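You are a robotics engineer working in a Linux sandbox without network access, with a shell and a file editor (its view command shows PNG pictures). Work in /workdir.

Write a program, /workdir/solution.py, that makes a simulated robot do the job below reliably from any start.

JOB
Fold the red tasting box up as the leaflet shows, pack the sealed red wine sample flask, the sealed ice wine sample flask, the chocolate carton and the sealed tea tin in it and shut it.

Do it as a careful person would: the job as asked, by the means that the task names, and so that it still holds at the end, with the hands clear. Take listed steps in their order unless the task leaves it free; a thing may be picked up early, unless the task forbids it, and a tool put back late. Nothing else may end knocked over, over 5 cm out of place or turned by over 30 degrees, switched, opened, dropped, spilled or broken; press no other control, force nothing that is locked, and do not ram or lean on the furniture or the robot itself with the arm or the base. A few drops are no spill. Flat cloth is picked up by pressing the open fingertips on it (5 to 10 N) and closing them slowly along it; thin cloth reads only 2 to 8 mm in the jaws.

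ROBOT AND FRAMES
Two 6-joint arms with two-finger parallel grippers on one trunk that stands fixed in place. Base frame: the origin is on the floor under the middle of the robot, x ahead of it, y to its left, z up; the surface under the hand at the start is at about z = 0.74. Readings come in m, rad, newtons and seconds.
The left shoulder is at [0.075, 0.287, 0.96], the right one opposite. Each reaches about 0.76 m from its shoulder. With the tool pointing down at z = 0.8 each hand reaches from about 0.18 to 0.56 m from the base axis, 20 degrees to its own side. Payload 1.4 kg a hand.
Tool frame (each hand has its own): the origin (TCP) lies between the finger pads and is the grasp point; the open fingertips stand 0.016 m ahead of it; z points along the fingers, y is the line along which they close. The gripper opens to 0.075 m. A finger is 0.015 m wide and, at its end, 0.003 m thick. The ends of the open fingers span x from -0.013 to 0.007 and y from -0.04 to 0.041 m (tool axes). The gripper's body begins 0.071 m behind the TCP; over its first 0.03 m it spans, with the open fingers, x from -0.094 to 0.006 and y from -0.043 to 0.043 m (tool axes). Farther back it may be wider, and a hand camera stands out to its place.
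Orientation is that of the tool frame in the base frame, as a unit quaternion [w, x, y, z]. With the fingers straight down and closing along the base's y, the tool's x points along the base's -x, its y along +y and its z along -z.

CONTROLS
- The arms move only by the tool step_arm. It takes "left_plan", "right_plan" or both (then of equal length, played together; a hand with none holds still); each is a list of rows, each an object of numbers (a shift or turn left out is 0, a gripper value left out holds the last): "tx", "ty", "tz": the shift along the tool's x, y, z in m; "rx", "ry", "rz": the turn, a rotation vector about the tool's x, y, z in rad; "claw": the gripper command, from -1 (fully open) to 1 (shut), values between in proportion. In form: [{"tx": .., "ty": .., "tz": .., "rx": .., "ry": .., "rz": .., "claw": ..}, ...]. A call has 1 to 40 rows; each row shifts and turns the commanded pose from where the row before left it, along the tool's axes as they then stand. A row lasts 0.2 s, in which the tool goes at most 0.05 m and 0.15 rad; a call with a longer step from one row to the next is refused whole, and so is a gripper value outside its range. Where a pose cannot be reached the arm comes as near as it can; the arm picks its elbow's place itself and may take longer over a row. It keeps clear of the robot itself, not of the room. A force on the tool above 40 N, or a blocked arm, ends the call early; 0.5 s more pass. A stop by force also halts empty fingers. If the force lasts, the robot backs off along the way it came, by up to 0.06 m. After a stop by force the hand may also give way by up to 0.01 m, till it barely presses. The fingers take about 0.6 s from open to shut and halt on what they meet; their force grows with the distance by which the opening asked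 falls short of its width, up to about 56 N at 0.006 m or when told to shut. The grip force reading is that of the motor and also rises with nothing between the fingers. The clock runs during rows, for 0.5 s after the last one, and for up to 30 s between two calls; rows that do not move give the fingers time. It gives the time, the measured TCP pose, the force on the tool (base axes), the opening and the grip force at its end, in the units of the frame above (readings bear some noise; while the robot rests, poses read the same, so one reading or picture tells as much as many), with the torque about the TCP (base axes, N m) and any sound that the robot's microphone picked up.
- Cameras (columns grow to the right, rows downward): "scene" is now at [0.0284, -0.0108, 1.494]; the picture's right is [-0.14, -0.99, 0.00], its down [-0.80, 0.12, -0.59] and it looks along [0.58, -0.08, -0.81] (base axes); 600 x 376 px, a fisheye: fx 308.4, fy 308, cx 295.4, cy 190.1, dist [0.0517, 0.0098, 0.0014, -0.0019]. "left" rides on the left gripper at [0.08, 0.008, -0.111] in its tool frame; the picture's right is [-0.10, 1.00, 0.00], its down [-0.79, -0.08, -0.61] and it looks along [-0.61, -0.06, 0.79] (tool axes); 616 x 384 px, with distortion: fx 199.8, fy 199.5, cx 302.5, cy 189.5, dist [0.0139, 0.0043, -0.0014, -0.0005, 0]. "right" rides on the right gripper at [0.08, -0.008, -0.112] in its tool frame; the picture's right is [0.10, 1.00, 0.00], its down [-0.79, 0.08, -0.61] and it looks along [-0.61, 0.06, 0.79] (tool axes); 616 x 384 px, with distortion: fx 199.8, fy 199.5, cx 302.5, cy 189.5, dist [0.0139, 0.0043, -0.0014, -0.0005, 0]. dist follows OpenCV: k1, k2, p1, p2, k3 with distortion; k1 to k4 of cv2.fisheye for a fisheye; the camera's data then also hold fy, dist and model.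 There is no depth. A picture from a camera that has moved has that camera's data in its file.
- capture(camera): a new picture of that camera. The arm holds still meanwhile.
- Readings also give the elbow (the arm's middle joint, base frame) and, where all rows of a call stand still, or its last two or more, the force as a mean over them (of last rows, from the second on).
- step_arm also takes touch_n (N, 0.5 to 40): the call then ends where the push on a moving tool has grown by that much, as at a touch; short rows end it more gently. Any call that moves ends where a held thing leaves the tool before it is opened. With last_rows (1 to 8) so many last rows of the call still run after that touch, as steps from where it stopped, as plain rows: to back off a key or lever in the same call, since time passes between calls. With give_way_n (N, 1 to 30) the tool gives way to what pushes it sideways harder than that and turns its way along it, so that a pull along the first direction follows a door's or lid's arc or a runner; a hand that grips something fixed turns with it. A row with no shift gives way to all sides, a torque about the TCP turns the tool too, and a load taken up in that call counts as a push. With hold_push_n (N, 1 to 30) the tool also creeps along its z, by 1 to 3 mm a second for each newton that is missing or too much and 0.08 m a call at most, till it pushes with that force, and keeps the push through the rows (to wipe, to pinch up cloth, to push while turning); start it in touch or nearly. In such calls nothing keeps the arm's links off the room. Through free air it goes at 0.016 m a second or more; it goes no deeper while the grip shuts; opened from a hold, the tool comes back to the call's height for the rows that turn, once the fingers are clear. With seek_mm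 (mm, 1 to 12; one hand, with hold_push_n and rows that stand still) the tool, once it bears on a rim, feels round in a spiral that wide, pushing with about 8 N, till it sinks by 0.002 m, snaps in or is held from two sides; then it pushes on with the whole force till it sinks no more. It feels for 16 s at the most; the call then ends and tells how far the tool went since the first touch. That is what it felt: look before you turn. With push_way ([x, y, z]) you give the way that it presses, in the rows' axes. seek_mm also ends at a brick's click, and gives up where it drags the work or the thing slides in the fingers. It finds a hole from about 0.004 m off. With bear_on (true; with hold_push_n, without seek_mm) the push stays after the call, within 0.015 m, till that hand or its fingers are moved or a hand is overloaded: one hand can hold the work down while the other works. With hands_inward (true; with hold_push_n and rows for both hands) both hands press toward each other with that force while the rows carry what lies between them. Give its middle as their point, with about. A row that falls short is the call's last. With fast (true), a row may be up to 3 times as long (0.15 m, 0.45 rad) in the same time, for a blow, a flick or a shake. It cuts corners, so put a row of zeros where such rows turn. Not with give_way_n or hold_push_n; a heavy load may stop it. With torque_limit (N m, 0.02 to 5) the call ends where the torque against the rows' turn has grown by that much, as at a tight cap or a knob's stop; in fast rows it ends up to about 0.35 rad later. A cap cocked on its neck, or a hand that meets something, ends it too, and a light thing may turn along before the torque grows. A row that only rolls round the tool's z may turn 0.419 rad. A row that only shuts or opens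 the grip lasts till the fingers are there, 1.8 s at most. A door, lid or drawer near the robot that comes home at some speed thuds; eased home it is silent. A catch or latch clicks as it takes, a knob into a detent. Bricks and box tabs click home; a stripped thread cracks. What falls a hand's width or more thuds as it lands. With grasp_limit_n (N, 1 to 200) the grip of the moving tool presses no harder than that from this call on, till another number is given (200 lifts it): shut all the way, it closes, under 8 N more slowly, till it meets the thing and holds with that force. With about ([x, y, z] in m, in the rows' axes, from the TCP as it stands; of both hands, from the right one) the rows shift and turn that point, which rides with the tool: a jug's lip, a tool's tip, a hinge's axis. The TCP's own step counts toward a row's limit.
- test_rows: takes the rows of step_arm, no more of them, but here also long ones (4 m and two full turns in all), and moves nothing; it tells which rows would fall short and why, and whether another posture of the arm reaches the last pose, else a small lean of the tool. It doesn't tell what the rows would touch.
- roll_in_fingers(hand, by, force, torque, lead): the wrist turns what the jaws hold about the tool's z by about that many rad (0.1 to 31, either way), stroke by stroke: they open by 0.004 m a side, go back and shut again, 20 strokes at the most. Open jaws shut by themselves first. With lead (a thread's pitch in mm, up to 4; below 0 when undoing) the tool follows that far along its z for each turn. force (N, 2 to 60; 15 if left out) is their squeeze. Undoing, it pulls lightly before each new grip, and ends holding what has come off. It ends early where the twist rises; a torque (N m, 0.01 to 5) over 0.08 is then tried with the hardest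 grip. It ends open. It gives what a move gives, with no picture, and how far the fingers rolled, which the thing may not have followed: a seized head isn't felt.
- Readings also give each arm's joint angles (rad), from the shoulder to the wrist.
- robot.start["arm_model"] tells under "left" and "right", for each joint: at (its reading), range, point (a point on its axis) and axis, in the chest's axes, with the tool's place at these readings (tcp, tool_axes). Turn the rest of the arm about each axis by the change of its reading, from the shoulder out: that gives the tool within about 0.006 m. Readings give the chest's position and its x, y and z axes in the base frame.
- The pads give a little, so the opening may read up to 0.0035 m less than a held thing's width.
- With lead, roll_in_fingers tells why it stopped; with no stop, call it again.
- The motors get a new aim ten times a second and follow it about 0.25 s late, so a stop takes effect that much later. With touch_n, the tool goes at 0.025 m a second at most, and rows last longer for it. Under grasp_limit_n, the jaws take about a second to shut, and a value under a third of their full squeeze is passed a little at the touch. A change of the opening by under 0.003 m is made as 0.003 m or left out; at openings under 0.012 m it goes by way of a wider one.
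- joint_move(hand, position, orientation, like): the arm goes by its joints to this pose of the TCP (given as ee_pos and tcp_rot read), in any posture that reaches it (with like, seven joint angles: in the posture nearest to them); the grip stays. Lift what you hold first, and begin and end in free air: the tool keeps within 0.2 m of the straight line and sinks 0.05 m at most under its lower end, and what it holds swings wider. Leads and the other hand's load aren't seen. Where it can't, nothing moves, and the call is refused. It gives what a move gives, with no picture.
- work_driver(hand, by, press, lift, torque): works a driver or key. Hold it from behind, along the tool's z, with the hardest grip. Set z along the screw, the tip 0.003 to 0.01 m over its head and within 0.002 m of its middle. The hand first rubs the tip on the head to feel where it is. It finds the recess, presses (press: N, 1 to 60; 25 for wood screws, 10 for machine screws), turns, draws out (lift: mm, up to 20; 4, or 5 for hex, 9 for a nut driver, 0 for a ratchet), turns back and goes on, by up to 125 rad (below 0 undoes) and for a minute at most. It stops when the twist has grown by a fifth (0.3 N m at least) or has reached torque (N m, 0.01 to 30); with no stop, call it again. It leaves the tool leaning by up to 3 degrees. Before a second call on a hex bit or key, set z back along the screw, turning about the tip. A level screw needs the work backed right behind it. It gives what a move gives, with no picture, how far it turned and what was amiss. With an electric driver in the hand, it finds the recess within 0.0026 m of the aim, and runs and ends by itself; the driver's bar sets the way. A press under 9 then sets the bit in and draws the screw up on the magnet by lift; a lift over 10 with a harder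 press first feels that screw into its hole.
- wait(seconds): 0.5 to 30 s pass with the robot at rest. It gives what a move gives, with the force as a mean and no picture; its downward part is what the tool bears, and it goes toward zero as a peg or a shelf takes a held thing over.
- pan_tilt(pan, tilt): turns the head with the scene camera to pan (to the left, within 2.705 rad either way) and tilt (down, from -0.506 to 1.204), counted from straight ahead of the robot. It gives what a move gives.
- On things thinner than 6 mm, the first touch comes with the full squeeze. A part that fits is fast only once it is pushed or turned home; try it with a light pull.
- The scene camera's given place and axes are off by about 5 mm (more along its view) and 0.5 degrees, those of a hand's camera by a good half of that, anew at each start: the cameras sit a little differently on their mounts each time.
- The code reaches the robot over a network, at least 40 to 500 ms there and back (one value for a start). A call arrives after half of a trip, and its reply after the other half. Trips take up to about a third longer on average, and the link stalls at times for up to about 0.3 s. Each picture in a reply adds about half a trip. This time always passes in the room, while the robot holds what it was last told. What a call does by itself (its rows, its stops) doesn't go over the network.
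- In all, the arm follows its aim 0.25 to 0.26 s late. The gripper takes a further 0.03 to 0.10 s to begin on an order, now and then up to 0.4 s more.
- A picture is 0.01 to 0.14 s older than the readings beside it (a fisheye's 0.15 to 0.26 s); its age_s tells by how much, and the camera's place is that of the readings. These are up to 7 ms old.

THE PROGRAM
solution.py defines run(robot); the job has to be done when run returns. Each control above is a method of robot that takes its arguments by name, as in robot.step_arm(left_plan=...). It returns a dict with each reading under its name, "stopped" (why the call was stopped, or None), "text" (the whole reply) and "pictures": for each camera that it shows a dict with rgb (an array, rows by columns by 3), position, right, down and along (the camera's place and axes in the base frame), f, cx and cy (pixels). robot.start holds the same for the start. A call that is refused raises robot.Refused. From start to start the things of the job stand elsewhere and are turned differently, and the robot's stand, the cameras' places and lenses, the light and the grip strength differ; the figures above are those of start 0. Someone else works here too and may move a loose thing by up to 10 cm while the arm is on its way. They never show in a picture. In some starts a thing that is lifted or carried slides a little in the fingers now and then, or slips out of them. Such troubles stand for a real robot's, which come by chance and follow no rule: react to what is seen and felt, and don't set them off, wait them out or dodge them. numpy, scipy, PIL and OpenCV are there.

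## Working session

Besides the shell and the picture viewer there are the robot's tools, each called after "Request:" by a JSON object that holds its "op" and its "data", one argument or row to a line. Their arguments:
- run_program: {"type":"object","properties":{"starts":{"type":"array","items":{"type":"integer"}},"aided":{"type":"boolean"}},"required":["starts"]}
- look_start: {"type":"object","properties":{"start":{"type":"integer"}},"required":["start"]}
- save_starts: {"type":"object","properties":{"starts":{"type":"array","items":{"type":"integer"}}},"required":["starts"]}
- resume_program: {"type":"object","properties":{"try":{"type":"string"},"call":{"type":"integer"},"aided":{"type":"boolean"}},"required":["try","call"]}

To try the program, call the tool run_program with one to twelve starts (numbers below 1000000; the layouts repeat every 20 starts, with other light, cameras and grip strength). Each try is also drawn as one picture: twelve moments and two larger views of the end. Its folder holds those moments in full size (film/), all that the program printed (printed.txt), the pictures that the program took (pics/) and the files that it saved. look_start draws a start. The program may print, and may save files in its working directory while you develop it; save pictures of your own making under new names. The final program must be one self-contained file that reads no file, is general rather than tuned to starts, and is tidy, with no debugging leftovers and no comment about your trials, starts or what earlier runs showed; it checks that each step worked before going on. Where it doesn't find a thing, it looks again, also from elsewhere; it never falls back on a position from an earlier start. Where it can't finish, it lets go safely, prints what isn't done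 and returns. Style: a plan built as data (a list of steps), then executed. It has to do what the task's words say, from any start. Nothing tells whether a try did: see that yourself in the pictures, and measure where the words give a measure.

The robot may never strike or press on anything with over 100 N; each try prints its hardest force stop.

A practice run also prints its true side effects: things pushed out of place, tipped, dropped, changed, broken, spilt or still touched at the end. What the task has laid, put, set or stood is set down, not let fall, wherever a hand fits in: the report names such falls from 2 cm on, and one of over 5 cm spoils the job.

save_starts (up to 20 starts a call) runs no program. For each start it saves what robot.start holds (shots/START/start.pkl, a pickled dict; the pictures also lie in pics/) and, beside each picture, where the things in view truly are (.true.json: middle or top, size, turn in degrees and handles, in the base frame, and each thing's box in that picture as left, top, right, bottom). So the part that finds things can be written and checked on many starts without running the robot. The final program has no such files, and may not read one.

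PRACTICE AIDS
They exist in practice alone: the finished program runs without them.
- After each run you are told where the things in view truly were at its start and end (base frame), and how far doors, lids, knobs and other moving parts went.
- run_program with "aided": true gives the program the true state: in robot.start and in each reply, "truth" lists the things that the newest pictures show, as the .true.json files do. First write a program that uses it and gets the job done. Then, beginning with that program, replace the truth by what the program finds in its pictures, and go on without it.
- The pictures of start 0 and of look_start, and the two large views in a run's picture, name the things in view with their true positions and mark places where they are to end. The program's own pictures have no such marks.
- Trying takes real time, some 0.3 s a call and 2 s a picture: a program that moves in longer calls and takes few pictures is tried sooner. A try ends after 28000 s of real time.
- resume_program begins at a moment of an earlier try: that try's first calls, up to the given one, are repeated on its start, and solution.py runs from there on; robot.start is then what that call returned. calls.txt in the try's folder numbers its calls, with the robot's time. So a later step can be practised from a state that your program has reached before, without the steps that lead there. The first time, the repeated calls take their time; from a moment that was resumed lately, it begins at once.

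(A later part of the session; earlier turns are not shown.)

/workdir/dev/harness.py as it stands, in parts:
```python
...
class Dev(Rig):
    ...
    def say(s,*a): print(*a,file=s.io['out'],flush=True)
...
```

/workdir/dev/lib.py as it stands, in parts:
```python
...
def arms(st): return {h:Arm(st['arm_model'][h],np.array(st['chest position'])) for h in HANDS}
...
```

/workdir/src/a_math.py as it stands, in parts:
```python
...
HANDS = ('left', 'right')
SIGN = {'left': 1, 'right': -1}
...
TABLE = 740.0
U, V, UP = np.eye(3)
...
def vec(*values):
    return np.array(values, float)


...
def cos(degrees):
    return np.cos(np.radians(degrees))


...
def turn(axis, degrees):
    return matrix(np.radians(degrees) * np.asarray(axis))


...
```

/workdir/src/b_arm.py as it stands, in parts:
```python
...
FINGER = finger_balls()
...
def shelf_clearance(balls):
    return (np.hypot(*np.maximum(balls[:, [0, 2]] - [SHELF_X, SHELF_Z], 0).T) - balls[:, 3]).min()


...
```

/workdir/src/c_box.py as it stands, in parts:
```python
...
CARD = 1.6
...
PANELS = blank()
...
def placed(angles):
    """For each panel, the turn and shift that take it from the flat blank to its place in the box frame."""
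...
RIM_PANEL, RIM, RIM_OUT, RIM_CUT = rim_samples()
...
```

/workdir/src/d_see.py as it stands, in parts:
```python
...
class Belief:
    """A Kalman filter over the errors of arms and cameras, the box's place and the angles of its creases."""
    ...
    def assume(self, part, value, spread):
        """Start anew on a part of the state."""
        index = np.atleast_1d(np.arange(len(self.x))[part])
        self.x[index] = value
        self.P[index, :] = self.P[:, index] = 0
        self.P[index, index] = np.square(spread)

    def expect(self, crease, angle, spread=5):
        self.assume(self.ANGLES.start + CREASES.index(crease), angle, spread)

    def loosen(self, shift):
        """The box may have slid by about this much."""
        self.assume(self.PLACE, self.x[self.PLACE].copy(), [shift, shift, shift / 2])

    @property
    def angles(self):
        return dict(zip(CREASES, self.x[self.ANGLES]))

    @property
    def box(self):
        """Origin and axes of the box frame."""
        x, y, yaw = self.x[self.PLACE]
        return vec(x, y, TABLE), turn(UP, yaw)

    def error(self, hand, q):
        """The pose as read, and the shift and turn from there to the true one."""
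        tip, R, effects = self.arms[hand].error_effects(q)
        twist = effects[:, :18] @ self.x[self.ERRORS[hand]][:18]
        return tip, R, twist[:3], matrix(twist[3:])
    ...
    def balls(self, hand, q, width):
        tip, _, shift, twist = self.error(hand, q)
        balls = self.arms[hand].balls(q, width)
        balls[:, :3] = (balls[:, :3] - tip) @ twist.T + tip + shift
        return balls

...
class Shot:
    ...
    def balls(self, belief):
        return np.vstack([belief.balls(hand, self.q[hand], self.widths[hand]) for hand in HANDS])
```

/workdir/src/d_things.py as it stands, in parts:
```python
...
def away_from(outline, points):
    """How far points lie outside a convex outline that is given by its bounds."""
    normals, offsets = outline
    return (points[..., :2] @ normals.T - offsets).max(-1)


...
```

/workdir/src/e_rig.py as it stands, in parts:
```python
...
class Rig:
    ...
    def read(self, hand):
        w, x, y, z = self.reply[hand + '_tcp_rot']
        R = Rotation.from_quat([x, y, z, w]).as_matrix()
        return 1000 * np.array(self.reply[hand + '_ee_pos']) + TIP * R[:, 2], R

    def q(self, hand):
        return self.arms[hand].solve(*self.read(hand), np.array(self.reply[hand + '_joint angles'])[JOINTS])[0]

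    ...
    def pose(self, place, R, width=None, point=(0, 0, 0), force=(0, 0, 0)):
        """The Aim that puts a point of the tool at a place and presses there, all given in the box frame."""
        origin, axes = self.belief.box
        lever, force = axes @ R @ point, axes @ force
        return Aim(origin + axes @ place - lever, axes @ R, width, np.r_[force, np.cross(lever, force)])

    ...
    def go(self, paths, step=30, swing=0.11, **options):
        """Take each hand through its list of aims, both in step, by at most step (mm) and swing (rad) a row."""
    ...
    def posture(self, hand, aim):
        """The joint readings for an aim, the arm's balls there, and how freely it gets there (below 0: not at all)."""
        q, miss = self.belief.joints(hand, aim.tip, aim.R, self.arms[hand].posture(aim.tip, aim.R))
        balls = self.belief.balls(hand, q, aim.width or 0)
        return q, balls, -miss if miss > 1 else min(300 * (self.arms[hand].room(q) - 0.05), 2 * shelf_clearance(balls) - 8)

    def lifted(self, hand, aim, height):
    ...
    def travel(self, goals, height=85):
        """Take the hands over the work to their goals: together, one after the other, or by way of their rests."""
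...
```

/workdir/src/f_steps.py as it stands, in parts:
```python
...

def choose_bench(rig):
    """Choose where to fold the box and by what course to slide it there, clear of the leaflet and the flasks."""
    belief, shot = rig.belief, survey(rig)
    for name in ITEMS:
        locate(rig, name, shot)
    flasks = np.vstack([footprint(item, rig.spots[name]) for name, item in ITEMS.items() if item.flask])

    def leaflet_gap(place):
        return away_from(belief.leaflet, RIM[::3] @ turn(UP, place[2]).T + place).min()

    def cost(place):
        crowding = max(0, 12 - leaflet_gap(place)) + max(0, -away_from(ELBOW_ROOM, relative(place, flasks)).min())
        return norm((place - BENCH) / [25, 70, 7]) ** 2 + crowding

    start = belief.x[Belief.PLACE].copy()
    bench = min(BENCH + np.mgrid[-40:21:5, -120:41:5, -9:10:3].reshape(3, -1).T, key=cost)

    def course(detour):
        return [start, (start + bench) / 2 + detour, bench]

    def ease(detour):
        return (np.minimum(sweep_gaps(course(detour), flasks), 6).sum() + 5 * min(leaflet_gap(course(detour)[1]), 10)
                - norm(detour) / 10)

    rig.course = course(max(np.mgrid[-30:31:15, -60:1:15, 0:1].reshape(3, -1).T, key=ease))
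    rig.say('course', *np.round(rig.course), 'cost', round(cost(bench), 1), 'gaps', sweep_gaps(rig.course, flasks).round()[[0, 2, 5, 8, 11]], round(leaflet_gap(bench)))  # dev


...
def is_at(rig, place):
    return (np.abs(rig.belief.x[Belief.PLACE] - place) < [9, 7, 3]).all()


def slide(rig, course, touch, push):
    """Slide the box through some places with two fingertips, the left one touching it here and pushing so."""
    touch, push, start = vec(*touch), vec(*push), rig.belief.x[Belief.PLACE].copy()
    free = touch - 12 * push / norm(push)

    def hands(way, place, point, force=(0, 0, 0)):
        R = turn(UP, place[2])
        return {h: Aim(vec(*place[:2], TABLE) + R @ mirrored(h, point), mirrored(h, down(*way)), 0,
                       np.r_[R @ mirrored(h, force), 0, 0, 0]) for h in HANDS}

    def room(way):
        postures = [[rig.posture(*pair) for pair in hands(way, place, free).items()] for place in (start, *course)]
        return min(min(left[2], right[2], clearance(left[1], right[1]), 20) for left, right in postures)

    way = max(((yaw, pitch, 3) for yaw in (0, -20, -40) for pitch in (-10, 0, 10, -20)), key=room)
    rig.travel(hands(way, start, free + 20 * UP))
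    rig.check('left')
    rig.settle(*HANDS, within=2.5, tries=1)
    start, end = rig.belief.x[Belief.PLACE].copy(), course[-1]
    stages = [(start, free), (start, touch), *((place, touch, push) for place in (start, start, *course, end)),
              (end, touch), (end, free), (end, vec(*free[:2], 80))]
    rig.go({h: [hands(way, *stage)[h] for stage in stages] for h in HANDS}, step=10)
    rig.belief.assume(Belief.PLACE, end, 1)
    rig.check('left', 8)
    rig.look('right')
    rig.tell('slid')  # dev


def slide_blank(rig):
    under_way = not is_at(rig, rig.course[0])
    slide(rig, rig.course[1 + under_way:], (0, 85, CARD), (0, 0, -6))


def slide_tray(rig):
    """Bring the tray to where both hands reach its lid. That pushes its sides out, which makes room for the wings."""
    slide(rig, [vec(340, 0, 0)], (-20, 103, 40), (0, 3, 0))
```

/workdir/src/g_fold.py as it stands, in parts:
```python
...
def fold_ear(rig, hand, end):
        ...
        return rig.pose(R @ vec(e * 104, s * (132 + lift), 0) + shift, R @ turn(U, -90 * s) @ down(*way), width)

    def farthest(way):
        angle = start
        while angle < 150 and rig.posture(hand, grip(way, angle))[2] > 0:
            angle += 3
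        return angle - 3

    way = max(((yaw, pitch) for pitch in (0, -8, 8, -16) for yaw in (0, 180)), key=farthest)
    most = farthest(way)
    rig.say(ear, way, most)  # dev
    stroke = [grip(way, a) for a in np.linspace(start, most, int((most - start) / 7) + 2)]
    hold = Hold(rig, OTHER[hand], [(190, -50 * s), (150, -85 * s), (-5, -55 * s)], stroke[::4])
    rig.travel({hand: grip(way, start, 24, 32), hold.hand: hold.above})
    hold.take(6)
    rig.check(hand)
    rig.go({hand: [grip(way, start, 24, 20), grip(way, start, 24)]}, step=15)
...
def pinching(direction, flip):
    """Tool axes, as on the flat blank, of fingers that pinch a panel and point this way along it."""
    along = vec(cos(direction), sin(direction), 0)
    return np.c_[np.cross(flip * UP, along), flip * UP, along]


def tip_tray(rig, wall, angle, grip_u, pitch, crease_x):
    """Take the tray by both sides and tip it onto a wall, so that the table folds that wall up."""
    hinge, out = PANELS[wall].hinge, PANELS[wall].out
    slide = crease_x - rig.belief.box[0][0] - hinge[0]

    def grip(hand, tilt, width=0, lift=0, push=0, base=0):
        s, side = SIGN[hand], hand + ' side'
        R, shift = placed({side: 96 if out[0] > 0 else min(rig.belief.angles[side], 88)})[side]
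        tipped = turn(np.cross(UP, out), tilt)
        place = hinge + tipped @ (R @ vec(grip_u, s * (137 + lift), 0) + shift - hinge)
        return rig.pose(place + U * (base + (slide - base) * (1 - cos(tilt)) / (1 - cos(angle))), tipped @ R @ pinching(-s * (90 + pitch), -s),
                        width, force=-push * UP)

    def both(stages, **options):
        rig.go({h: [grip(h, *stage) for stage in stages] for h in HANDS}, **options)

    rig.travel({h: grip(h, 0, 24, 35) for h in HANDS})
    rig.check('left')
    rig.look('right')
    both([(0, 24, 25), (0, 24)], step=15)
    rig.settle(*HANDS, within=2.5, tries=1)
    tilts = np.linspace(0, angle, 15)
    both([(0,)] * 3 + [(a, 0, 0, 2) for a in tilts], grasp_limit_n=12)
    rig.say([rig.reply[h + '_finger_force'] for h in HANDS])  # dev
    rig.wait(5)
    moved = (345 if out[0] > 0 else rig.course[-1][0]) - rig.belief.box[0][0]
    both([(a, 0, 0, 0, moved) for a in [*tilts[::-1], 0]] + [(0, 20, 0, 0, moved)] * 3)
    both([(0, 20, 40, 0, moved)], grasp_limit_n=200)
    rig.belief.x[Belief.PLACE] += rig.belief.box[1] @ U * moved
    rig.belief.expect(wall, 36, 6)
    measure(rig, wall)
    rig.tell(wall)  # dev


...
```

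```bash
cd /workdir; cat src/i_pack.py src/z_run.py dev/e9.py dev/mk.py dev/harness.py dev/dry.py dev/dryall.sh; python3 dev/lay.py
```

```text
# ---------------------------------------------------------------- packing

GRIP_HEIGHT = 7


def grip_room(rig, hand, aim):
    """How much room the joints, the elbow's bend and the card leave a hand there."""
    q, balls, free = rig.posture(hand, aim)
    return min(free, 30 * (q[2] - 0.3), 8 + card_clearance(rig.belief.angles, rig.belief.in_box(balls)), 15)


def pick_up(rig, name, goal):
    """Take a sample by its sides, leaning as suits both where it lies and goal(yaw, pitch), where it is to go."""
    item, hand = ITEMS[name], ITEMS[name].hand

    def grip(yaw, pitch):
        spot = rig.spots[name]
        if item.length != item.width:
            yaw = spot[2] + 180 * round((yaw - spot[2]) / 180)
        return Aim(vec(*spot[:2], TABLE + GRIP_HEIGHT), down(yaw, pitch), item.width + 22, NO_PUSH)

    def room(way):
        return min(grip_room(rig, hand, aim) for aim in (grip(*way), goal(*way))) - abs(way[1]) / 10 + cos(way[0]) / 2

    yaws = rig.spots[name][2] + np.arange(0, 360, 30 if item.length == item.width else 180)
    way = max(((yaw, pitch) for yaw in yaws for pitch in range(-40, 31, 10)), key=room)
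    rig.say('way', way, round(room(way)))  # dev
    rig.travel({hand: rig.lifted(hand, grip(*way), 85)})
    if not sight(rig, name, rig.shoot(hand), rig.spots[name], 120):
        raise Failed(f'the {name} is no longer where it was')
    for height in (item.height + 14, GRIP_HEIGHT):
        rig.go({hand: [rig.lifted(hand, grip(*way), height)]}, step=20)
        rig.settle(hand, within=2.5, tries=1)
        before = rig.spots[name]
        if not sight(rig, name, rig.shoot(hand), before, 30) or norm((rig.spots[name] - before)[:2]) > 12:
            raise Failed(f'the {name} has moved')
    rig.go({hand: [rig.aim[hand]._replace(width=0)] * 2}, grasp_limit_n=10)
    if abs(rig.width(hand) - item.width) > 6:
        raise Failed(f'the fingers have missed the {name}')
    return way


def carry(rig, name, goal):
    """Pick a sample up and set its middle down where the fingertips of goal(yaw, pitch) are."""
    item, hand = ITEMS[name], ITEMS[name].hand
    way = pick_up(rig, name, goal)
    rig.travel({hand: rig.lifted(hand, goal(*way)._replace(width=0), 75)}, 75)
    shot = rig.shoot(hand)
    rig.belief.loosen(4)
    rig.learn(shot, 12)
    tip, R = rig.tool(hand)
    offset = 0
    if sight(rig, name, shot, tip, 18, tip[2] - TABLE - GRIP_HEIGHT):
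        offset = (middle(item, rig.spots[name]) - tip) @ np.cross(R[:, 1], UP)
    aim = goal(*way)
    aim = aim._replace(tip=aim.tip - offset * np.cross(aim.R[:, 1], UP))
    rig.go({hand: [rig.lifted(hand, aim._replace(width=0), 66)]})
    rig.settle(hand)
    rig.go({hand: [aim._replace(width=0, wrench=vec(0, 0, -1, 0, 0, 0))]}, step=12)
    rig.go({hand: [aim] * 3 + [rig.lifted(hand, aim, 85)]}, step=15, grasp_limit_n=200)
    shot = rig.shoot(hand)
    rig.belief.loosen(3)
    rig.learn(shot, 12)
    if not sight(rig, name, shot, aim.tip, 24):
        raise Failed(f'the {name} is not to be seen where it was put')


def is_aside(rig, name):
    return name in rig.spots and room_beside(rig, footprint(ITEMS[name], rig.spots[name])) > 0


def set_aside(rig, name):
    """Move a sample to the nearest free place out of the way of the folding."""
    locate(rig, name, survey(rig))
    here, outline = middle(ITEMS[name], rig.spots[name]), footprint(ITEMS[name], rig.spots[name])
    others = np.array([middle(ITEMS[other], spot) for other, spot in rig.spots.items() if other != name])
    places = sorted(np.mgrid[300:501:20, -560:561:20, TABLE:TABLE + 1].reshape(3, -1).T, key=lambda p: norm(p - here))
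    place = next((p for p in places if away_from(rig.belief.table, p) < -70 and cdist([p], others).min() > 115
                  and room_beside(rig, outline + p - here) > 25), None)
    if place is None:
        raise Failed(f'there is no room for the {name}')
    carry(rig, name, lambda yaw, pitch: Aim(place + GRIP_HEIGHT * UP, down(yaw, pitch), ITEMS[name].width + 20, NO_PUSH))


def is_packed(rig, name):
    if name not in rig.spots:
        return False
    u, v, _ = rig.belief.in_box(footprint(ITEMS[name], rig.spots[name])).T
    return -57 < u.min() and u.max() < 64 and np.abs(v).max() < 103


def pack(rig, name):
    item = ITEMS[name]
    u, v, yaw = item.berth
    locate(rig, name, survey(rig))
    carry(rig, name, lambda _, pitch: rig.pose((u, v, CARD + GRIP_HEIGHT), down(yaw, pitch), item.width + 8))
    rig.tell(name)  # dev


# ---------------------------------------------------------------- the job

def folded(crease, least):
    return lambda rig: rig.belief.angles[crease] >= least


def is_shut(rig):
    angles = rig.belief.angles
    return angles['back wall'] > 82 and angles['back wall'] + angles['lid'] > 176


# A step: what it is for, what does it and with which arguments, and what tells that it is done (None: having run).
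Step = namedtuple('Step', 'purpose act arguments done')
PLAN = [
    Step('find the flat box', calibrate, (), None),
    Step('choose where to fold it', choose_bench, (), None),
    *(Step(f'set the {name} aside', set_aside, (name,), partial(is_aside, name=name))
      for name, item in ITEMS.items() if not item.flask),
    Step('slide the flat box into place', slide_blank, (), lambda rig: is_at(rig, rig.course[-1])),
    *(Step(f'fold the {h} side up', raise_side, (h,), folded(f'{h} side', 74)) for h in HANDS),
    *(Step(f'fold the {h} {end} ear in', fold_ear, (h, end), folded(f'{h} {end} ear', 74))
      for h in HANDS for end in ('back', 'front')),
    Step('fold the front wall up', tip_tray, ('front wall', 72, -25, 15, 400), folded('front wall', 28)),
    Step('roll the inner wall over the ears', roll_front, ('left',), folded('inner wall', 80)),
    Step('press the tabs home', press_tabs, ('left',), lambda rig: rig.clicks >= 2),
    Step('fold the back wall up', tip_tray, ('back wall', 85, 25, -46, 250), folded('back wall', 26)),
    *(Step(f'pack the {name}', pack, (name,), partial(is_packed, name=name)) for name in ITEMS),
    Step('bring the tray to the middle', slide_tray, (), None),
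    *(Step(f'fold the {h} wing in', fold_lid_flap, (h, f'{h} wing'), folded(f'{h} wing', 77)) for h in HANDS),
    Step('fold the tuck in', fold_lid_flap, ('right', 'tuck'), folded('tuck', 52)),
    Step('spread the sides', slide_tray, (), None),
    Step('shut the lid', shut_lid, ('left',), is_shut)]


def let_go(rig):
    """Stop pressing, set down what is held, open the fingers and lift both hands."""
    for hand in HANDS:
        aim, width = Aim(*rig.tool(hand), rig.aim[hand].width, NO_PUSH), rig.width(hand)
        if width - aim.width > 30:
            aim = aim._replace(tip=vec(*aim.tip[:2], TABLE + GRIP_HEIGHT))
        opened = aim._replace(width=min(width + 14, OPEN))
        rig.go({hand: [aim] + [opened] * 3 + [rig.lifted(hand, opened, 85)]}, step=15, grasp_limit_n=200)


def carry_out(rig, step, tries=5):
    """Work at a step till it is done. After a mishap, let go and take stock before trying again."""
    mishap = None
    for attempt in range(tries + 1):
        try:
            if mishap:
                let_go(rig)
                survey(rig)
                mishap = None
            if step.done and step.done(rig):
                return
            if attempt < tries:
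                rig.say(f'== #{rig.calls} {step.purpose} {attempt or ""}')  # dev
                step.act(rig, *step.arguments)
                if not step.done:
                    return
        except (Failed, rig.robot.Refused) as error:
            mishap = error
            rig.say(f'#{rig.calls} MISHAP {error}')  # dev
    raise Failed(mishap or f'{tries} tries did not do it')


def main(g):
    for i in range(getattr(g,'step',0),len(PLAN)):
        g.step=i
        if PLAN[i].purpose.startswith(STOP): break
        carry_out(g,PLAN[i],TRIES)
        if PLAN[i].act in (pack,shut_lid): g.titems()
    g.tell('END')
STOP='xx'; TRIES=4
# mk.py exp1,exp2 [RUN CALL]
import sys,pickle,glob
st=None
if len(sys.argv)>2: st=pickle.load(open(glob.glob(f'/workdir/runs/{sys.argv[2]}*/states.pkl')[0],'rb'))[int(sys.argv[3])]
rd=lambda n:open(f'/workdir/dev/{n}.py').read()
open('/workdir/solution.py','w').write(''.join(open(f).read() for f in sorted(glob.glob('/workdir/src/*.py')))+f'\nSTATE={st!r}\n'+rd('harness')+''.join(rd(n) for n in sys.argv[1].split(',')))
import pickle, traceback
DRY=False; DIG=0
def I(v): return ','.join(str(int(round(x))) for x in v)
def AB(n): return ''.join(w[0] for w in n.replace('red tasting box ','').replace('lid wing','wing').replace('lid flap','tuck').split()).upper()
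def tang(T): return ' '.join(sorted(f"{AB(t['name'])}={t['now']:.{DIG}f}" for t in T or [] if 'now' in t and abs(t['now'])>2))+''.join(f" B{I(np.array(t['centre'])*1000)},{t['yaw']+90:.0f},{t.get('tilt',0):.0f}" for t in T or [] if t['name']=='red tasting box')
class Dev(Rig):
    def __init__(s,robot):
        s.io=dict(out=open('out.txt','w'),log=[],states={},T=None)
        if STATE:
            d=pickle.loads(STATE); A={}
            for h in HANDS: A[h]=Arm.__new__(Arm); A[h].__dict__.update(d['arms'][h])
            b=Belief(A); b.__dict__.update(d['belief']); d.update(arms=A,belief=b,aim={h:Aim(*a) for h,a in d['aim'].items()},robot=robot); s.__dict__.update(d)
        else: s.calls=0; Rig.__init__(s,robot)
    def mark(s):
        d={k:v for k,v in s.__dict__.items() if k not in('io','robot')}
        d.update(arms={h:a.__dict__ for h,a in s.arms.items()},belief={k:v for k,v in s.belief.__dict__.items() if k!='arms'},aim={h:tuple(a) for h,a in s.aim.items()},reply={k:v for k,v in s.reply.items() if k not in('pictures','truth')})
        s.io['states'][s.calls]=pickle.dumps(d)
    def say(s,*a): print(*a,file=s.io['out'],flush=True)
    def call(s,control,**k):
        s.mark(); r=Rig.call(s,control,**k); s.calls+=1
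        if r.get('truth'): s.io['T']=r['truth']
        extra=[(k,r[k]) for k in r if not any(x in k for x in ('allow','arm_model','_ee_pos','_tcp_rot','contact_force','wrist_torque','gripper_width','finger_force','joint angles','_elbow','chest','head pan','mean force','stops so far')) and k not in ('stopped','text','time','truth','pictures','taken')]
        if extra: s.say(f'#{s.calls} !!',str(extra)[:200])
        return r
    def show(s,*hs,tag=''):
        o=f'#{s.calls} {tag}'
        for h in hs:
            t=s.at(h); o+=f" {h[0]} {I(t)} e {I(t-s.belief.in_box(s.aim[h].tip))} F {I(s.reply[h+'_contact_force'])} w{s.width(h):.0f}"
        s.say(o,'|',tang(s.io['T']))
    def go(s,paths,*a,**k):
        import sys
        try: Rig.go(s,paths,*a,**k)
        finally:
            f=sys._getframe(1)
            if f.f_code.co_name not in ('settle','calibrate','travel','take'): s.show(*paths,tag=f.f_code.co_name)
    def shoot(s,camera):
        sh=Rig.shoot(s,camera); s.io['log'].append(dict(call=s.calls,shot=(camera,sh.picture,sh.q,sh.widths),x=s.belief.x.copy(),P=s.belief.P.copy(),truth=s.io['T'])); return sh
    def look(s,camera,*a,**k):
        if DRY: s.calls+=1; return {n:(50,50) for n in PANELS}
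        r=Rig.look(s,camera,*a,**k); s.io['log'][-1].update(x1=s.belief.x.copy(),counts=r)
        if not r: s.say(f'#{s.calls} look {camera} FAILED')
        return r
    def tell(s,tag=''):
        s.say(f"#{s.calls} [{tag}] t={s.reply['time']:.0f} est",' '.join(sorted(f'{AB(n)}={a:.0f}' for n,a in s.belief.angles.items() if abs(a)>2)),'B'+I(s.belief.x[Belief.PLACE]),'| true',tang(s.io['T']))
    def titems(s):
        T={t['name']:t for t in s.io['T'] or []}; b=T.get('red tasting box')
        if b: s.say('items',' '.join(f"{n.replace('sealed ','')[:3]} {I((np.array(t['centre'])-b['centre'])*1000@turn(UP,b['yaw']+90))},{t['yaw']-b['yaw']:.0f}" for n,t in T.items() if 'sealed' in n or 'choc' in n))
    def cheat(s):
        for t in s.io['T'] or []:
            n=t['name'].replace('red tasting box ','').replace('lid wing','wing').replace('lid flap','tuck')
            if 'now' in t and n in CREASES: s.belief.expect(n,t['now'],2)
def run(robot):
    np.set_printoptions(suppress=True,linewidth=200,precision=2)
    g=Dev(robot)
    try: main(g)
    except Exception: g.say(f'#{g.calls}',' / '.join(l.strip() for l in traceback.format_exc().splitlines() if 'File' in l and 'line' in l)[-300:],traceback.format_exc().splitlines()[-1])
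    g.mark(); pickle.dump(g.io['log'],open('log.pkl','wb')); pickle.dump(g.io['states'],open('states.pkl','wb'))
# kinematic dry run of solution.py: dry.py [start]
import os,sys; D='/tmp/dry/'+(sys.argv+['x'])[1]; os.makedirs(D,exist_ok=True); os.chdir(D)
exec(compile(open('/workdir/solution.py').read(),'solution.py','exec'))
DRY=True
class Fake:
    class Refused(Exception): pass
    def __init__(s,n):
        s.lim=dict(left=200,right=200)
        s.start=pickle.load(open(f'/workdir/shots/{n}/start.pkl','rb')); s.r={k:v for k,v in s.start.items() if k not in('arm_model',)}
        g=Dev(s); s.a=g.arms; s.c=dict(g.command); s.r.update(g.reply); s.r.update(stopped=None,text='')
    def step_arm(s,**k):
        for h in HANDS:
            if h+'_plan' not in k: continue
            p,R=s.c[h]; p=p-TIP*R[:,2]; q=np.array(s.r[h+'_joint angles'])[JOINTS]; n=len(k[h+'_plan'])
            for w in k[h+'_plan']:
                t=np.array([w['tx'],w['ty'],w['tz']]); r=[w['rx'],w['ry'],w['rz']]; assert norm(t)<=0.05 and norm(r)<=0.15,(t,r)
                p=p+R@t*1000; R=R@matrix(r); q=s.a[h].solve(p+TIP*R[:,2],R,q)[0]
            s.c[h]=(p+TIP*R[:,2],R); s.r.update({h+'_ee_pos':p/1000,h+'_tcp_rot':np.roll(Rotation.from_matrix(R).as_quat(),1),h+'_joint angles':np.insert(q,2,0),h+'_gripper_width':(1-w['claw'])*0.0375})
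            s.lim[h]=k.get('grasp_limit_n',s.lim[h])
            if s.lim[h]==10: s.r[h+'_gripper_width']=max(0.045,s.r[h+'_gripper_width'])
        s.r['time']+=0.2*n+0.7; return dict(s.r)
    def wait(s,seconds): s.r['time']+=seconds; return dict(s.r)
    def pan_tilt(s,**k): return dict(s.r)
    def capture(s,camera): return dict(pictures=s.start['pictures'])
_go=Dev.go
def go(s,paths,*a,**k):
    _go(s,paths,*a,**k)
    for h in paths:
        q=s.belief.joints(h,*s.aim[h][:2],s.q(h))[0]; p,R=s.arms[h].pose(q)[:2]
        s.robot.r.update({h+'_ee_pos':(p-TIP*R[:,2])/1000,h+'_tcp_rot':np.roll(Rotation.from_matrix(R).as_quat(),1),h+'_joint angles':np.insert(q,2,0)})
    s.reply=dict(s.robot.r)
Dev.go=go
import json,glob
NM={'red wine flask':'sealed red wine sample flask','ice wine flask':'sealed ice wine sample flask','chocolate carton':'chocolate carton','tea tin':'sealed tea tin'}
WORLD={}
def fake_cal(g):
    T={}
    for f in glob.glob(f'/workdir/shots/{n}/pics/*.true.json'): T.update({t['name']:t for t in json.load(open(f))['things']})
    b=g.belief; t=T['red tasting box']; b.x[60:63]=1000*t['centre'][0],1000*t['centre'][1],(t['yaw']+270)%360-180
    try: b.table,b.leaflet=pickle.load(open('/workdir/dev/tables.pkl','rb'))[int(n)%20]
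    except Exception: b.table,b.leaflet=bounds(vec(700,-300,0)+square(600,600).reshape(-1,3)),bounds(vec(1000,0,0)+square(250,250).reshape(-1,3))
    for k,v in NM.items():
        y=T[v]['yaw']+90; WORLD[k]=vec(*(1000*np.array(T[v]['centre'])-11.5*ITEMS[k].flask*turn(UP,y)@U)[:2],y)
    park(g)
PLAN[0]=PLAN[0]._replace(act=fake_cal)
def sight(g,name,shot,near,span,lift=0):
    if lift or span==24: WORLD[name]=vec(*near[:2],bearing(*np.cross(g.aim[ITEMS[name].hand].R[:,1],UP)[:2]))
    g.spots[name]=WORLD.setdefault(name,g.spots.get(name)); return True
def measure(g,*c): pass
Dev.learn=lambda s,*a,**k:True
_pt=press_tabs
def press_tabs(g,h): _pt(g,h); g.clicks=2
PLAN[:]=[p._replace(act=press_tabs) if p.act is _pt else p for p in PLAN]
if __name__=='__main__':
  for n in sys.argv[1:] or [11]:
    f=Fake(n); t0=f.r['time']; run(f)
    print(n,' ; '.join(l.strip() for l in open('out.txt') if any(k in l for k in ('MISHAP','File','course')))[-420:],'sim s',round(f.r['time']-t0))
export OMP_NUM_THREADS=1 OPENBLAS_NUM_THREADS=1
(echo ${@:-$(seq 0 19)}) | tr ' ' '\n' | xargs -P2 -n1 python3 /workdir/dev/dry.py | sed -E 's/File "solution.py", line [0-9]+, in (run|main|carry_out)( \/ )?//g' | sort -n | cut -c1-330
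0 B 298,-33,14 | R 347,212,-2 | I 459,225,-86 | C 300,-279,-68 | T 535,-220,104
1 B 452,-95,-10 | R 329,117,-5 | I 548,110,-152 | C 534,-315,7 | T 347,-439,-31
2 B 442,-83,-11 | R 314,188,3 | I 504,173,-16 | C 282,-258,58 | T 434,-360,116
3 B 403,-71,0 | R 303,128,-3 | I 475,111,-2 | C 332,-296,10 | T 489,-336,-123
4 B 413,11,-36 | R 300,221,-13 | I 526,220,-170 | C 332,-235,-98 | T 466,-278,-137
5 B 437,126,7 | R 378,318,-1 | I 594,330,-33 | C 279,-176,-71 | T 574,-70,49
6 B 326,2,-29 | R 252,248,178 | I 465,203,-18 | C 349,-215,-164 | T 463,-286,113
7 B 406,21,-19 | R 313,277,-9 | I 493,282,-8 | C 307,-217,68 | T 498,-226,-146
8 B 406,12,-5 | R 348,291,1 | I 500,269,-9 | C 305,-200,-95 | T 508,-208,137
9 B 367,-14,-13 | R 255,173,-173 | I 482,157,3 | C 426,-290,78 | T 237,-344,-76
10 B 427,-125,21 | R 336,110,0 | I 533,137,173 | C 404,-379,80 | T 522,-326,-117
11 B 402,47,1 | R 308,283,5 | I 555,259,-11 | C 324,-217,133 | T 478,-190,-175
12 B 338,-12,8 | R 321,216,8 | I 493,220,12 | C 377,-298,-71 | T 555,-214,-123
13 B 441,-67,33 | R 291,151,6 | I 463,182,-30 | C 388,-386,-53 | T 483,-329,153
14 B 430,129,-25 | R 359,327,-112 | I 491,336,0 | C 321,-166,147 | T 443,-150,-64
15 B 419,36,30 | R 332,222,-16 | I 575,229,146 | C 321,-226,16 | T 532,-276,-118
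16 B 338,-15,-5 | R 312,226,-124 | I 506,222,-16 | C 280,-269,100 | T 490,-231,105
17 B 275,65,6 | R 259,289,-5 | I 458,313,33 | C 422,-259,-149 | T 232,-154,-68
18 B 376,-75,18 | R 321,165,-1 | I 578,168,-18 | C 421,-334,-24 | T 570,-267,25
19 B 449,-39,-26 | R 289,160,17 | I 484,166,-18 | C 383,-337,-94 | T 511,-335,146
```

```bash
cd /workdir; cat dev/t7.py; cat dev/lib.py; cat dev/pics.py; ls runs | tail -20
```

```text
exec(open('/workdir/dev/lib.py').read())
class F: start=start(8)
g=Rig(F)
for x0,y0,yaw in ((335,-20,0),(345,-20,0),(345,-20,6),(355,-60,0),(365,0,0),(375,0,0),(385,0,0),(385,-90,0)):
  g.belief.x[60:63]=x0,y0,yaw; o=[]
  for wall,roll,lean,width,off in [(34,0,-5,0,14),(34,0,-5,0,9),(34,0,-5,0,2),(60,8,-15,0,2),(80,22,-20,20,2),(90,35,-25,44,2),(92,60,-25,44,2),(92,90,-20,44,2),(91,115,-10,40,2)]:
    R0=down(-90,-15); ahead=np.sign(R0[0,1])*V
    R,shift=placed({'front wall':wall,'wall top':roll/2,'inner wall':roll/2})['inner wall']; edge=R@vec(-171.5,15,-off)+shift
    f=[(a,g.posture('left',g.pose(edge+15*turn(V,max(wall+roll,104+a))@U,turn(V,a)@R0,width,ahead*width/2))[2]) for a in range(lean,50,3)]
    o.append(next((f'{a}' for a,v in f if v>4),f'x{max(f,key=lambda t:t[1])[0]}:{max(v for a,v in f):.0f}'))
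  print(x0,y0,yaw,*o)
import glob,pickle,sys,json,time,copy
for _f in sorted(glob.glob('/workdir/src/*.py')): exec(compile(open(_f).read(),_f,'exec'))
np.set_printoptions(suppress=True,linewidth=200,precision=2)
def start(n): return pickle.load(open(f'/workdir/shots/{n}/start.pkl','rb'))
def truth(n):
    T={}
    for f in glob.glob(f'/workdir/shots/{n}/pics/*.true.json'):
        j=json.load(open(f))
        for t in (j if isinstance(j,list) else j.get('things',j)): T[t['name']]=t
    return T
def arms(st): return {h:Arm(st['arm_model'][h],np.array(st['chest position'])) for h in HANDS}
def mkshot(cam,pic,read): return Shot(cam,pic,{h:np.array(read[h+'_joint angles'])[JOINTS] for h in HANDS},{h:1000*read[h+'_gripper_width'] for h in HANDS})
def total(r): return tuple(np.sum(list(r.values()),0).tolist())
def draw(b,shot,z=2,text=''):
    im=cv2.resize(np.ascontiguousarray(shot.picture['rgb'][...,::-1]),None,fx=z,fy=z,interpolation=cv2.INTER_CUBIC); v=b.view(shot)[0]; pl=placed(b.angles)
    T,S=(np.array(c)[RIM_PANEL] for c in zip(*pl.values())); P=np.einsum('nij,nj->ni',T,RIM)+S
    ok=(first_hit(pl,v.eye,P)>1-2/np.linalg.norm(P-v.eye,axis=1))&v.shows(P,b.in_box(shot.balls(b)))
    for p in v.project(P[ok]): cv2.circle(im,tuple(int(round(a*16)) for a in (p+.5)*z-.5),10,(0,255,0),-1,cv2.LINE_AA,4)
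    if shot.camera!='scene': im=np.ascontiguousarray(im[::-1,::-1])
    cv2.putText(im,text,(4,16),0,0.5,(255,255,0),1); return im
def sheet(ims,cols,scale=1,name='/workdir/view/a.jpg'):
    H=max(i.shape[0] for i in ims); W=max(i.shape[1] for i in ims); ims=[np.pad(i,((0,H-i.shape[0]),(0,W-i.shape[1]),(0,0))) for i in ims]
    ims+=[ims[0]*0]*(-len(ims)%cols); S=np.vstack([np.hstack(ims[i:i+cols]) for i in range(0,len(ims),cols)])
    cv2.imwrite(name,cv2.resize(S,None,fx=scale,fy=scale,interpolation=cv2.INTER_AREA),[1,90])
NAMES={'red wine flask':'sealed red wine sample flask','ice wine flask':'sealed ice wine sample flask','chocolate carton':'chocolate carton','tea tin':'sealed tea tin'}
def ortho(b,sh,c,yaw,z,half=(70,45),res=0.5):
    v=b.view(sh)[0]; g=np.mgrid[half[0]:-half[0]:-res,half[1]:-half[1]:-res,0:1].transpose(1,2,3,0)[:,:,0]
    P=g@turn(UP,yaw).T+vec(c[0],c[1],TABLE+z); return np.ascontiguousarray(sample(sh.rgb,v.project(b.in_box(P)))[...,::-1].astype(np.uint8))
def itemdata():
    for d in sorted(glob.glob('/workdir/runs/023_*')):
        n=int(d[-3:]); L=pickle.load(open(d+'/log.pkl','rb')); k=max(i for i,l in enumerate(L) if 'x1' in l)
        b=Belief(arms(start(n%20))); b.x=L[k]['x1'].copy(); b.x[54:60]=0; b.P=L[k+1]['P']
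        hov={nm:Shot(*L[k+1+i]['shot']) for nm,i in zip(NAMES,(0,6,1,7)) if k+1+i<len(L)}
        b.table,b.leaflet=survey_table(b,Shot(*L[0]['shot']))
        yield n,b,Shot(*L[0]['shot']),hov,truth(n%20),L[k+1:]
# pics.py RUN cols scale sel  (sel: python slice or list of call numbers)
exec(open('/workdir/dev/lib.py').read())
d=sorted(glob.glob(f'/workdir/runs/{sys.argv[1]}*/'))[-1]; L=pickle.load(open(d+'log.pkl','rb')); sel=sys.argv[4]
L=eval(f'L[{sel}]') if ':' in sel else [l for l in L if l['call'] in eval(f'[{sel}]')]
b=Belief(arms(start(11))); ims=[]
for l in L:
    b.x=l.get('x1',l['x']); sh=Shot(*l['shot']); t=f"#{l['call']} {sh.camera} {total(l['counts']) if l.get('counts') else ''}"
    if len(sys.argv)>5: b.x=b.x.copy(); b.x[61]+=5000
    ims.append(draw(b,sh,float(sys.argv[3]),t))
sheet(ims,int(sys.argv[2]))
022_start8
023_start100
023_start101
023_start104
023_start105
023_start109
023_start113
023_start114
023_start115
023_start117
023_start118
025_start8
026_start8
027_start8
028_start8
029_start8
030_start8
031_start8
032_start8
033_start8
```

```bash
cd /workdir; python3 - <<'EOF'
import re
def sub(f,a,b):
    s=open(f).read(); assert s.count(a)==1,(f,a,s.count(a)); open(f,'w').write(s.replace(a,b))
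sub('src/e_rig.py',"""        return q, balls, -miss if miss > 1 else min(300 * (self.arms[hand].room(q) - 0.05), 2 * shelf_clearance(balls) - 8)
""","""        gap = min(shelf_clearance(balls), (balls[2 * len(FINGER):] @ [0, 0, 1, -1]).min() - TABLE - 4)
        return q, balls, -miss if miss > 1 else min(300 * (self.arms[hand].room(q) - 0.05), 2 * gap - 8, 100 * (q[2] - 0.4))
""")
sub('src/g_fold.py',"for pitch in (0, -8, 8, -16) for","for pitch in (0, -8, 8, -16, 16, -24) for")
sub('src/g_fold.py','''def tip_tray(rig, wall, angle, grip_u, pitch, crease_x):
    """Take the tray by both sides and tip it onto a wall, so that the table folds that wall up."""
    hinge, out = PANELS[wall].hinge, PANELS[wall].out
    slide = crease_x - rig.belief.box[0][0] - hinge[0]

    def grip(hand, tilt, width=0, lift=0, push=0, base=0):
        s, side = SIGN[hand], hand + ' side'
        R, shift = placed({side: 96 if out[0] > 0 else min(rig.belief.angles[side], 88)})[side]
        tipped = turn(np.cross(UP, out), tilt)
        place = hinge + tipped @ (R @ vec(grip_u, s * (137 + lift), 0) + shift - hinge)
        return rig.pose(place + U * (base + (slide - base) * (1 - cos(tilt)) / (1 - cos(angle))), tipped @ R @ pinching(-s * (90 + pitch), -s),
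                        width, force=-push * UP)

    def both(stages, **options):
        rig.go({h: [grip(h, *stage) for stage in stages] for h in HANDS}, **options)

    rig.travel({h: grip(h, 0, 24, 35) for h in HANDS})
''','''def tip_tray(rig, wall, ways, end_x):
    """Take the tray by both sides and tip it onto a wall, so that the table folds that wall up. Of the ways to do it
    (how far, the hands' pitch, the x at which the crease then lies) the first within reach is taken."""
    hinge, out, x = PANELS[wall].hinge, PANELS[wall].out, rig.belief.box[0][0]

    def grip(hand, way, tilt, width=0, lift=0, push=0, base=0):
        s, side, (most, pitch, crease_x) = SIGN[hand], hand + ' side', way
        R, shift = placed({side: 96 if out[0] > 0 else min(rig.belief.angles[side], 88)})[side]
        tipped = turn(np.cross(UP, out), tilt)
        place = hinge + tipped @ (R @ vec(25 * out[0], s * (137 + lift), 0) + shift - hinge)
        place[0] += base + (crease_x - x - hinge[0] - base) * (1 - cos(tilt)) / (1 - cos(most))
        return rig.pose(place, tipped @ R @ pinching(-s * (90 + pitch), -s), width, force=-push * UP)

    def both(stages, **options):
        rig.go({h: [grip(h, way, *stage) for stage in stages] for h in HANDS}, **options)

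    def room(way):
        return min(6, *(rig.posture(h, grip(h, way, *stage))[2] for h in HANDS
                        for stage in ((0, 24, 35), (way[0] / 2,), (way[0],), (0, 20, 0, 0, moved))))

    moved = max(shift for shift in np.arange(end_x - x, -100, -2) if leaflet_gap(rig, rig.belief.place + shift * U) > 4)
    way = max(ways, key=room)
    angle = way[0]
    rig.say('tip', way, round(room(way)), round(moved))  # dev
    rig.travel({h: grip(h, way, 0, 24, 35) for h in HANDS})
''')
sub('src/g_fold.py',"""    moved = (345 if out[0] > 0 else rig.course[-1][0]) - rig.belief.box[0][0]
""","")
sub('src/z_run.py',"('front wall', 72, -25, 15, 400)","('front wall', [(72, 15, 400), (72, 22, 400)], 380)")
sub('src/z_run.py',"('back wall', 85, 25, -46, 250)","('back wall', [(85, -46, 250), (85, -52, 240), (80, -52, 240)], 345)")
sub('src/f_steps.py','''    def leaflet_gap(place):
        return away_from(belief.leaflet, RIM[::3] @ turn(UP, place[2]).T + place).min()

''','')
s=open('src/f_steps.py').read().replace('leaflet_gap(','leaflet_gap(rig, ').replace('def choose_bench(rig):','''def leaflet_gap(rig, place):
    """The gap between the leaflet and the flat blank at a place."""
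    return away_from(rig.belief.leaflet, RIM[::3] @ turn(UP, place[2]).T + place).min()


def choose_bench(rig):''').replace('belief.x[Belief.PLACE].copy()','belief.place').replace('rig.belief.x[Belief.PLACE] - place','rig.belief.place - place')
open('src/f_steps.py','w').write(s)
sub('src/d_see.py','''    @property
    def box(self):''','''    @property
    def place(self):
        """The box's x, y and yaw."""
        return self.x[self.PLACE].copy()

    @property
    def box(self):''')
sub('src/d_see.py',"self.assume(self.PLACE, self.x[self.PLACE].copy(), [","self.assume(self.PLACE, self.place, [")
sub('src/d_see.py',"x, y, yaw = self.x[self.PLACE]","x, y, yaw = self.place")
sub('src/f_steps.py',"way = max(((yaw, pitch, 3) for yaw in (0, -20, -40) for pitch in (-10, 0, 10, -20)), key=room)",
"way = max(((yaw, pitch, roll) for roll in rolls for yaw in (0, -20, 20, -40) for pitch in (-10, 0, 10, -20)), key=room)\n    rig.say('slide', way, round(room(way)))  # dev")
sub('src/f_steps.py',"def slide(rig, course, touch, push):","def slide(rig, course, touch, push, rolls):")
sub('src/f_steps.py',"(0, 85, CARD), (0, 0, -6))","(0, 95, CARD), (0, 0, -6), (0, -15))")
sub('src/f_steps.py',"(-20, 103, 40), (0, 3, 0))","(-20, 103, 40), (0, 3, 0), (3,))")
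EOF
cat > dev/ed.py <<'EOF'
def sub(f,a,b):
    f='/workdir/src/'+f+'.py' if '/' not in f else f
    s=open(f).read(); assert s.count(a)==1,(f,a,s.count(a)); open(f,'w').write(s.replace(a,b))
EOF
python3 dev/mk.py e9; sh dev/dryall.sh 0 1 3 10 17 8; grep -h -E "^(tip|slide) " /tmp/dry/{0,1,3,10,17,8}/out.txt
```

```text
0 course [298. -33.  14.] [322. -46.   7.] [345. -60.   0.] cost 2.2 gaps [15. 32. 57. 66. 79.] 12 sim s 500
1 course [452. -95. -10.] [414. -95.  -6.] [375. -95.  -3.] cost 2.0 gaps [18. 19. 20. 20. 30.] 131 sim s 467
3 course [403. -71.   0.] [384. -80.   0.] [365. -90.   0.] cost 1.8 gaps [ 6. 10. 16. 19. 25.] 102 sim s 475
8 course [406.  12.  -5.] [390.   6.  -2.] [375.   0.   0.] cost 0.0 gaps [84. 85. 86. 89. 95.] 92 sim s 476
10 course [ 427. -125.   21.] [ 401. -110.   10.] [375. -95.   0.] cost 1.8 gaps [21. 28. 39. 37. 28.] 92 sim s 466
17 course [275.  65.   6.] [318.  32.   3.] [360.   0.   0.] cost 0.4 gaps [ 39.  54.  74.  87. 108.] 15 sim s 474
slide (0, 10, 0) 20
tip (72, 15, 400) 6 7
tip (85, -52, 240) 6 -7
slide (20, 0, 3) 20
slide (20, 0, 3) 20
slide (0, -10, 0) 20
tip (72, 15, 400) 6 5
tip (80, -52, 240) 6 -35
slide (20, 0, 3) 20
slide (20, 0, 3) 20
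slide (0, -10, 0) 20
tip (72, 15, 400) 6 15
tip (85, -52, 240) 6 -35
slide (20, 0, 3) 20
slide (20, 0, 3) 20
slide (0, -10, 0) 20
tip (72, 15, 400) 6 5
tip (85, -52, 240) 6 -35
slide (20, 0, 3) 20
slide (20, 0, 3) 20
slide (0, 10, 0) 20
tip (72, 15, 400) 6 10
tip (85, -46, 250) 6 -25
slide (20, 0, 3) 20
slide (20, 0, 3) 20
slide (0, -10, 0) 20
tip (72, 15, 400) 6 5
tip (85, -46, 250) 6 -35
slide (20, 0, 3) 20
slide (20, 0, 3) 20
```

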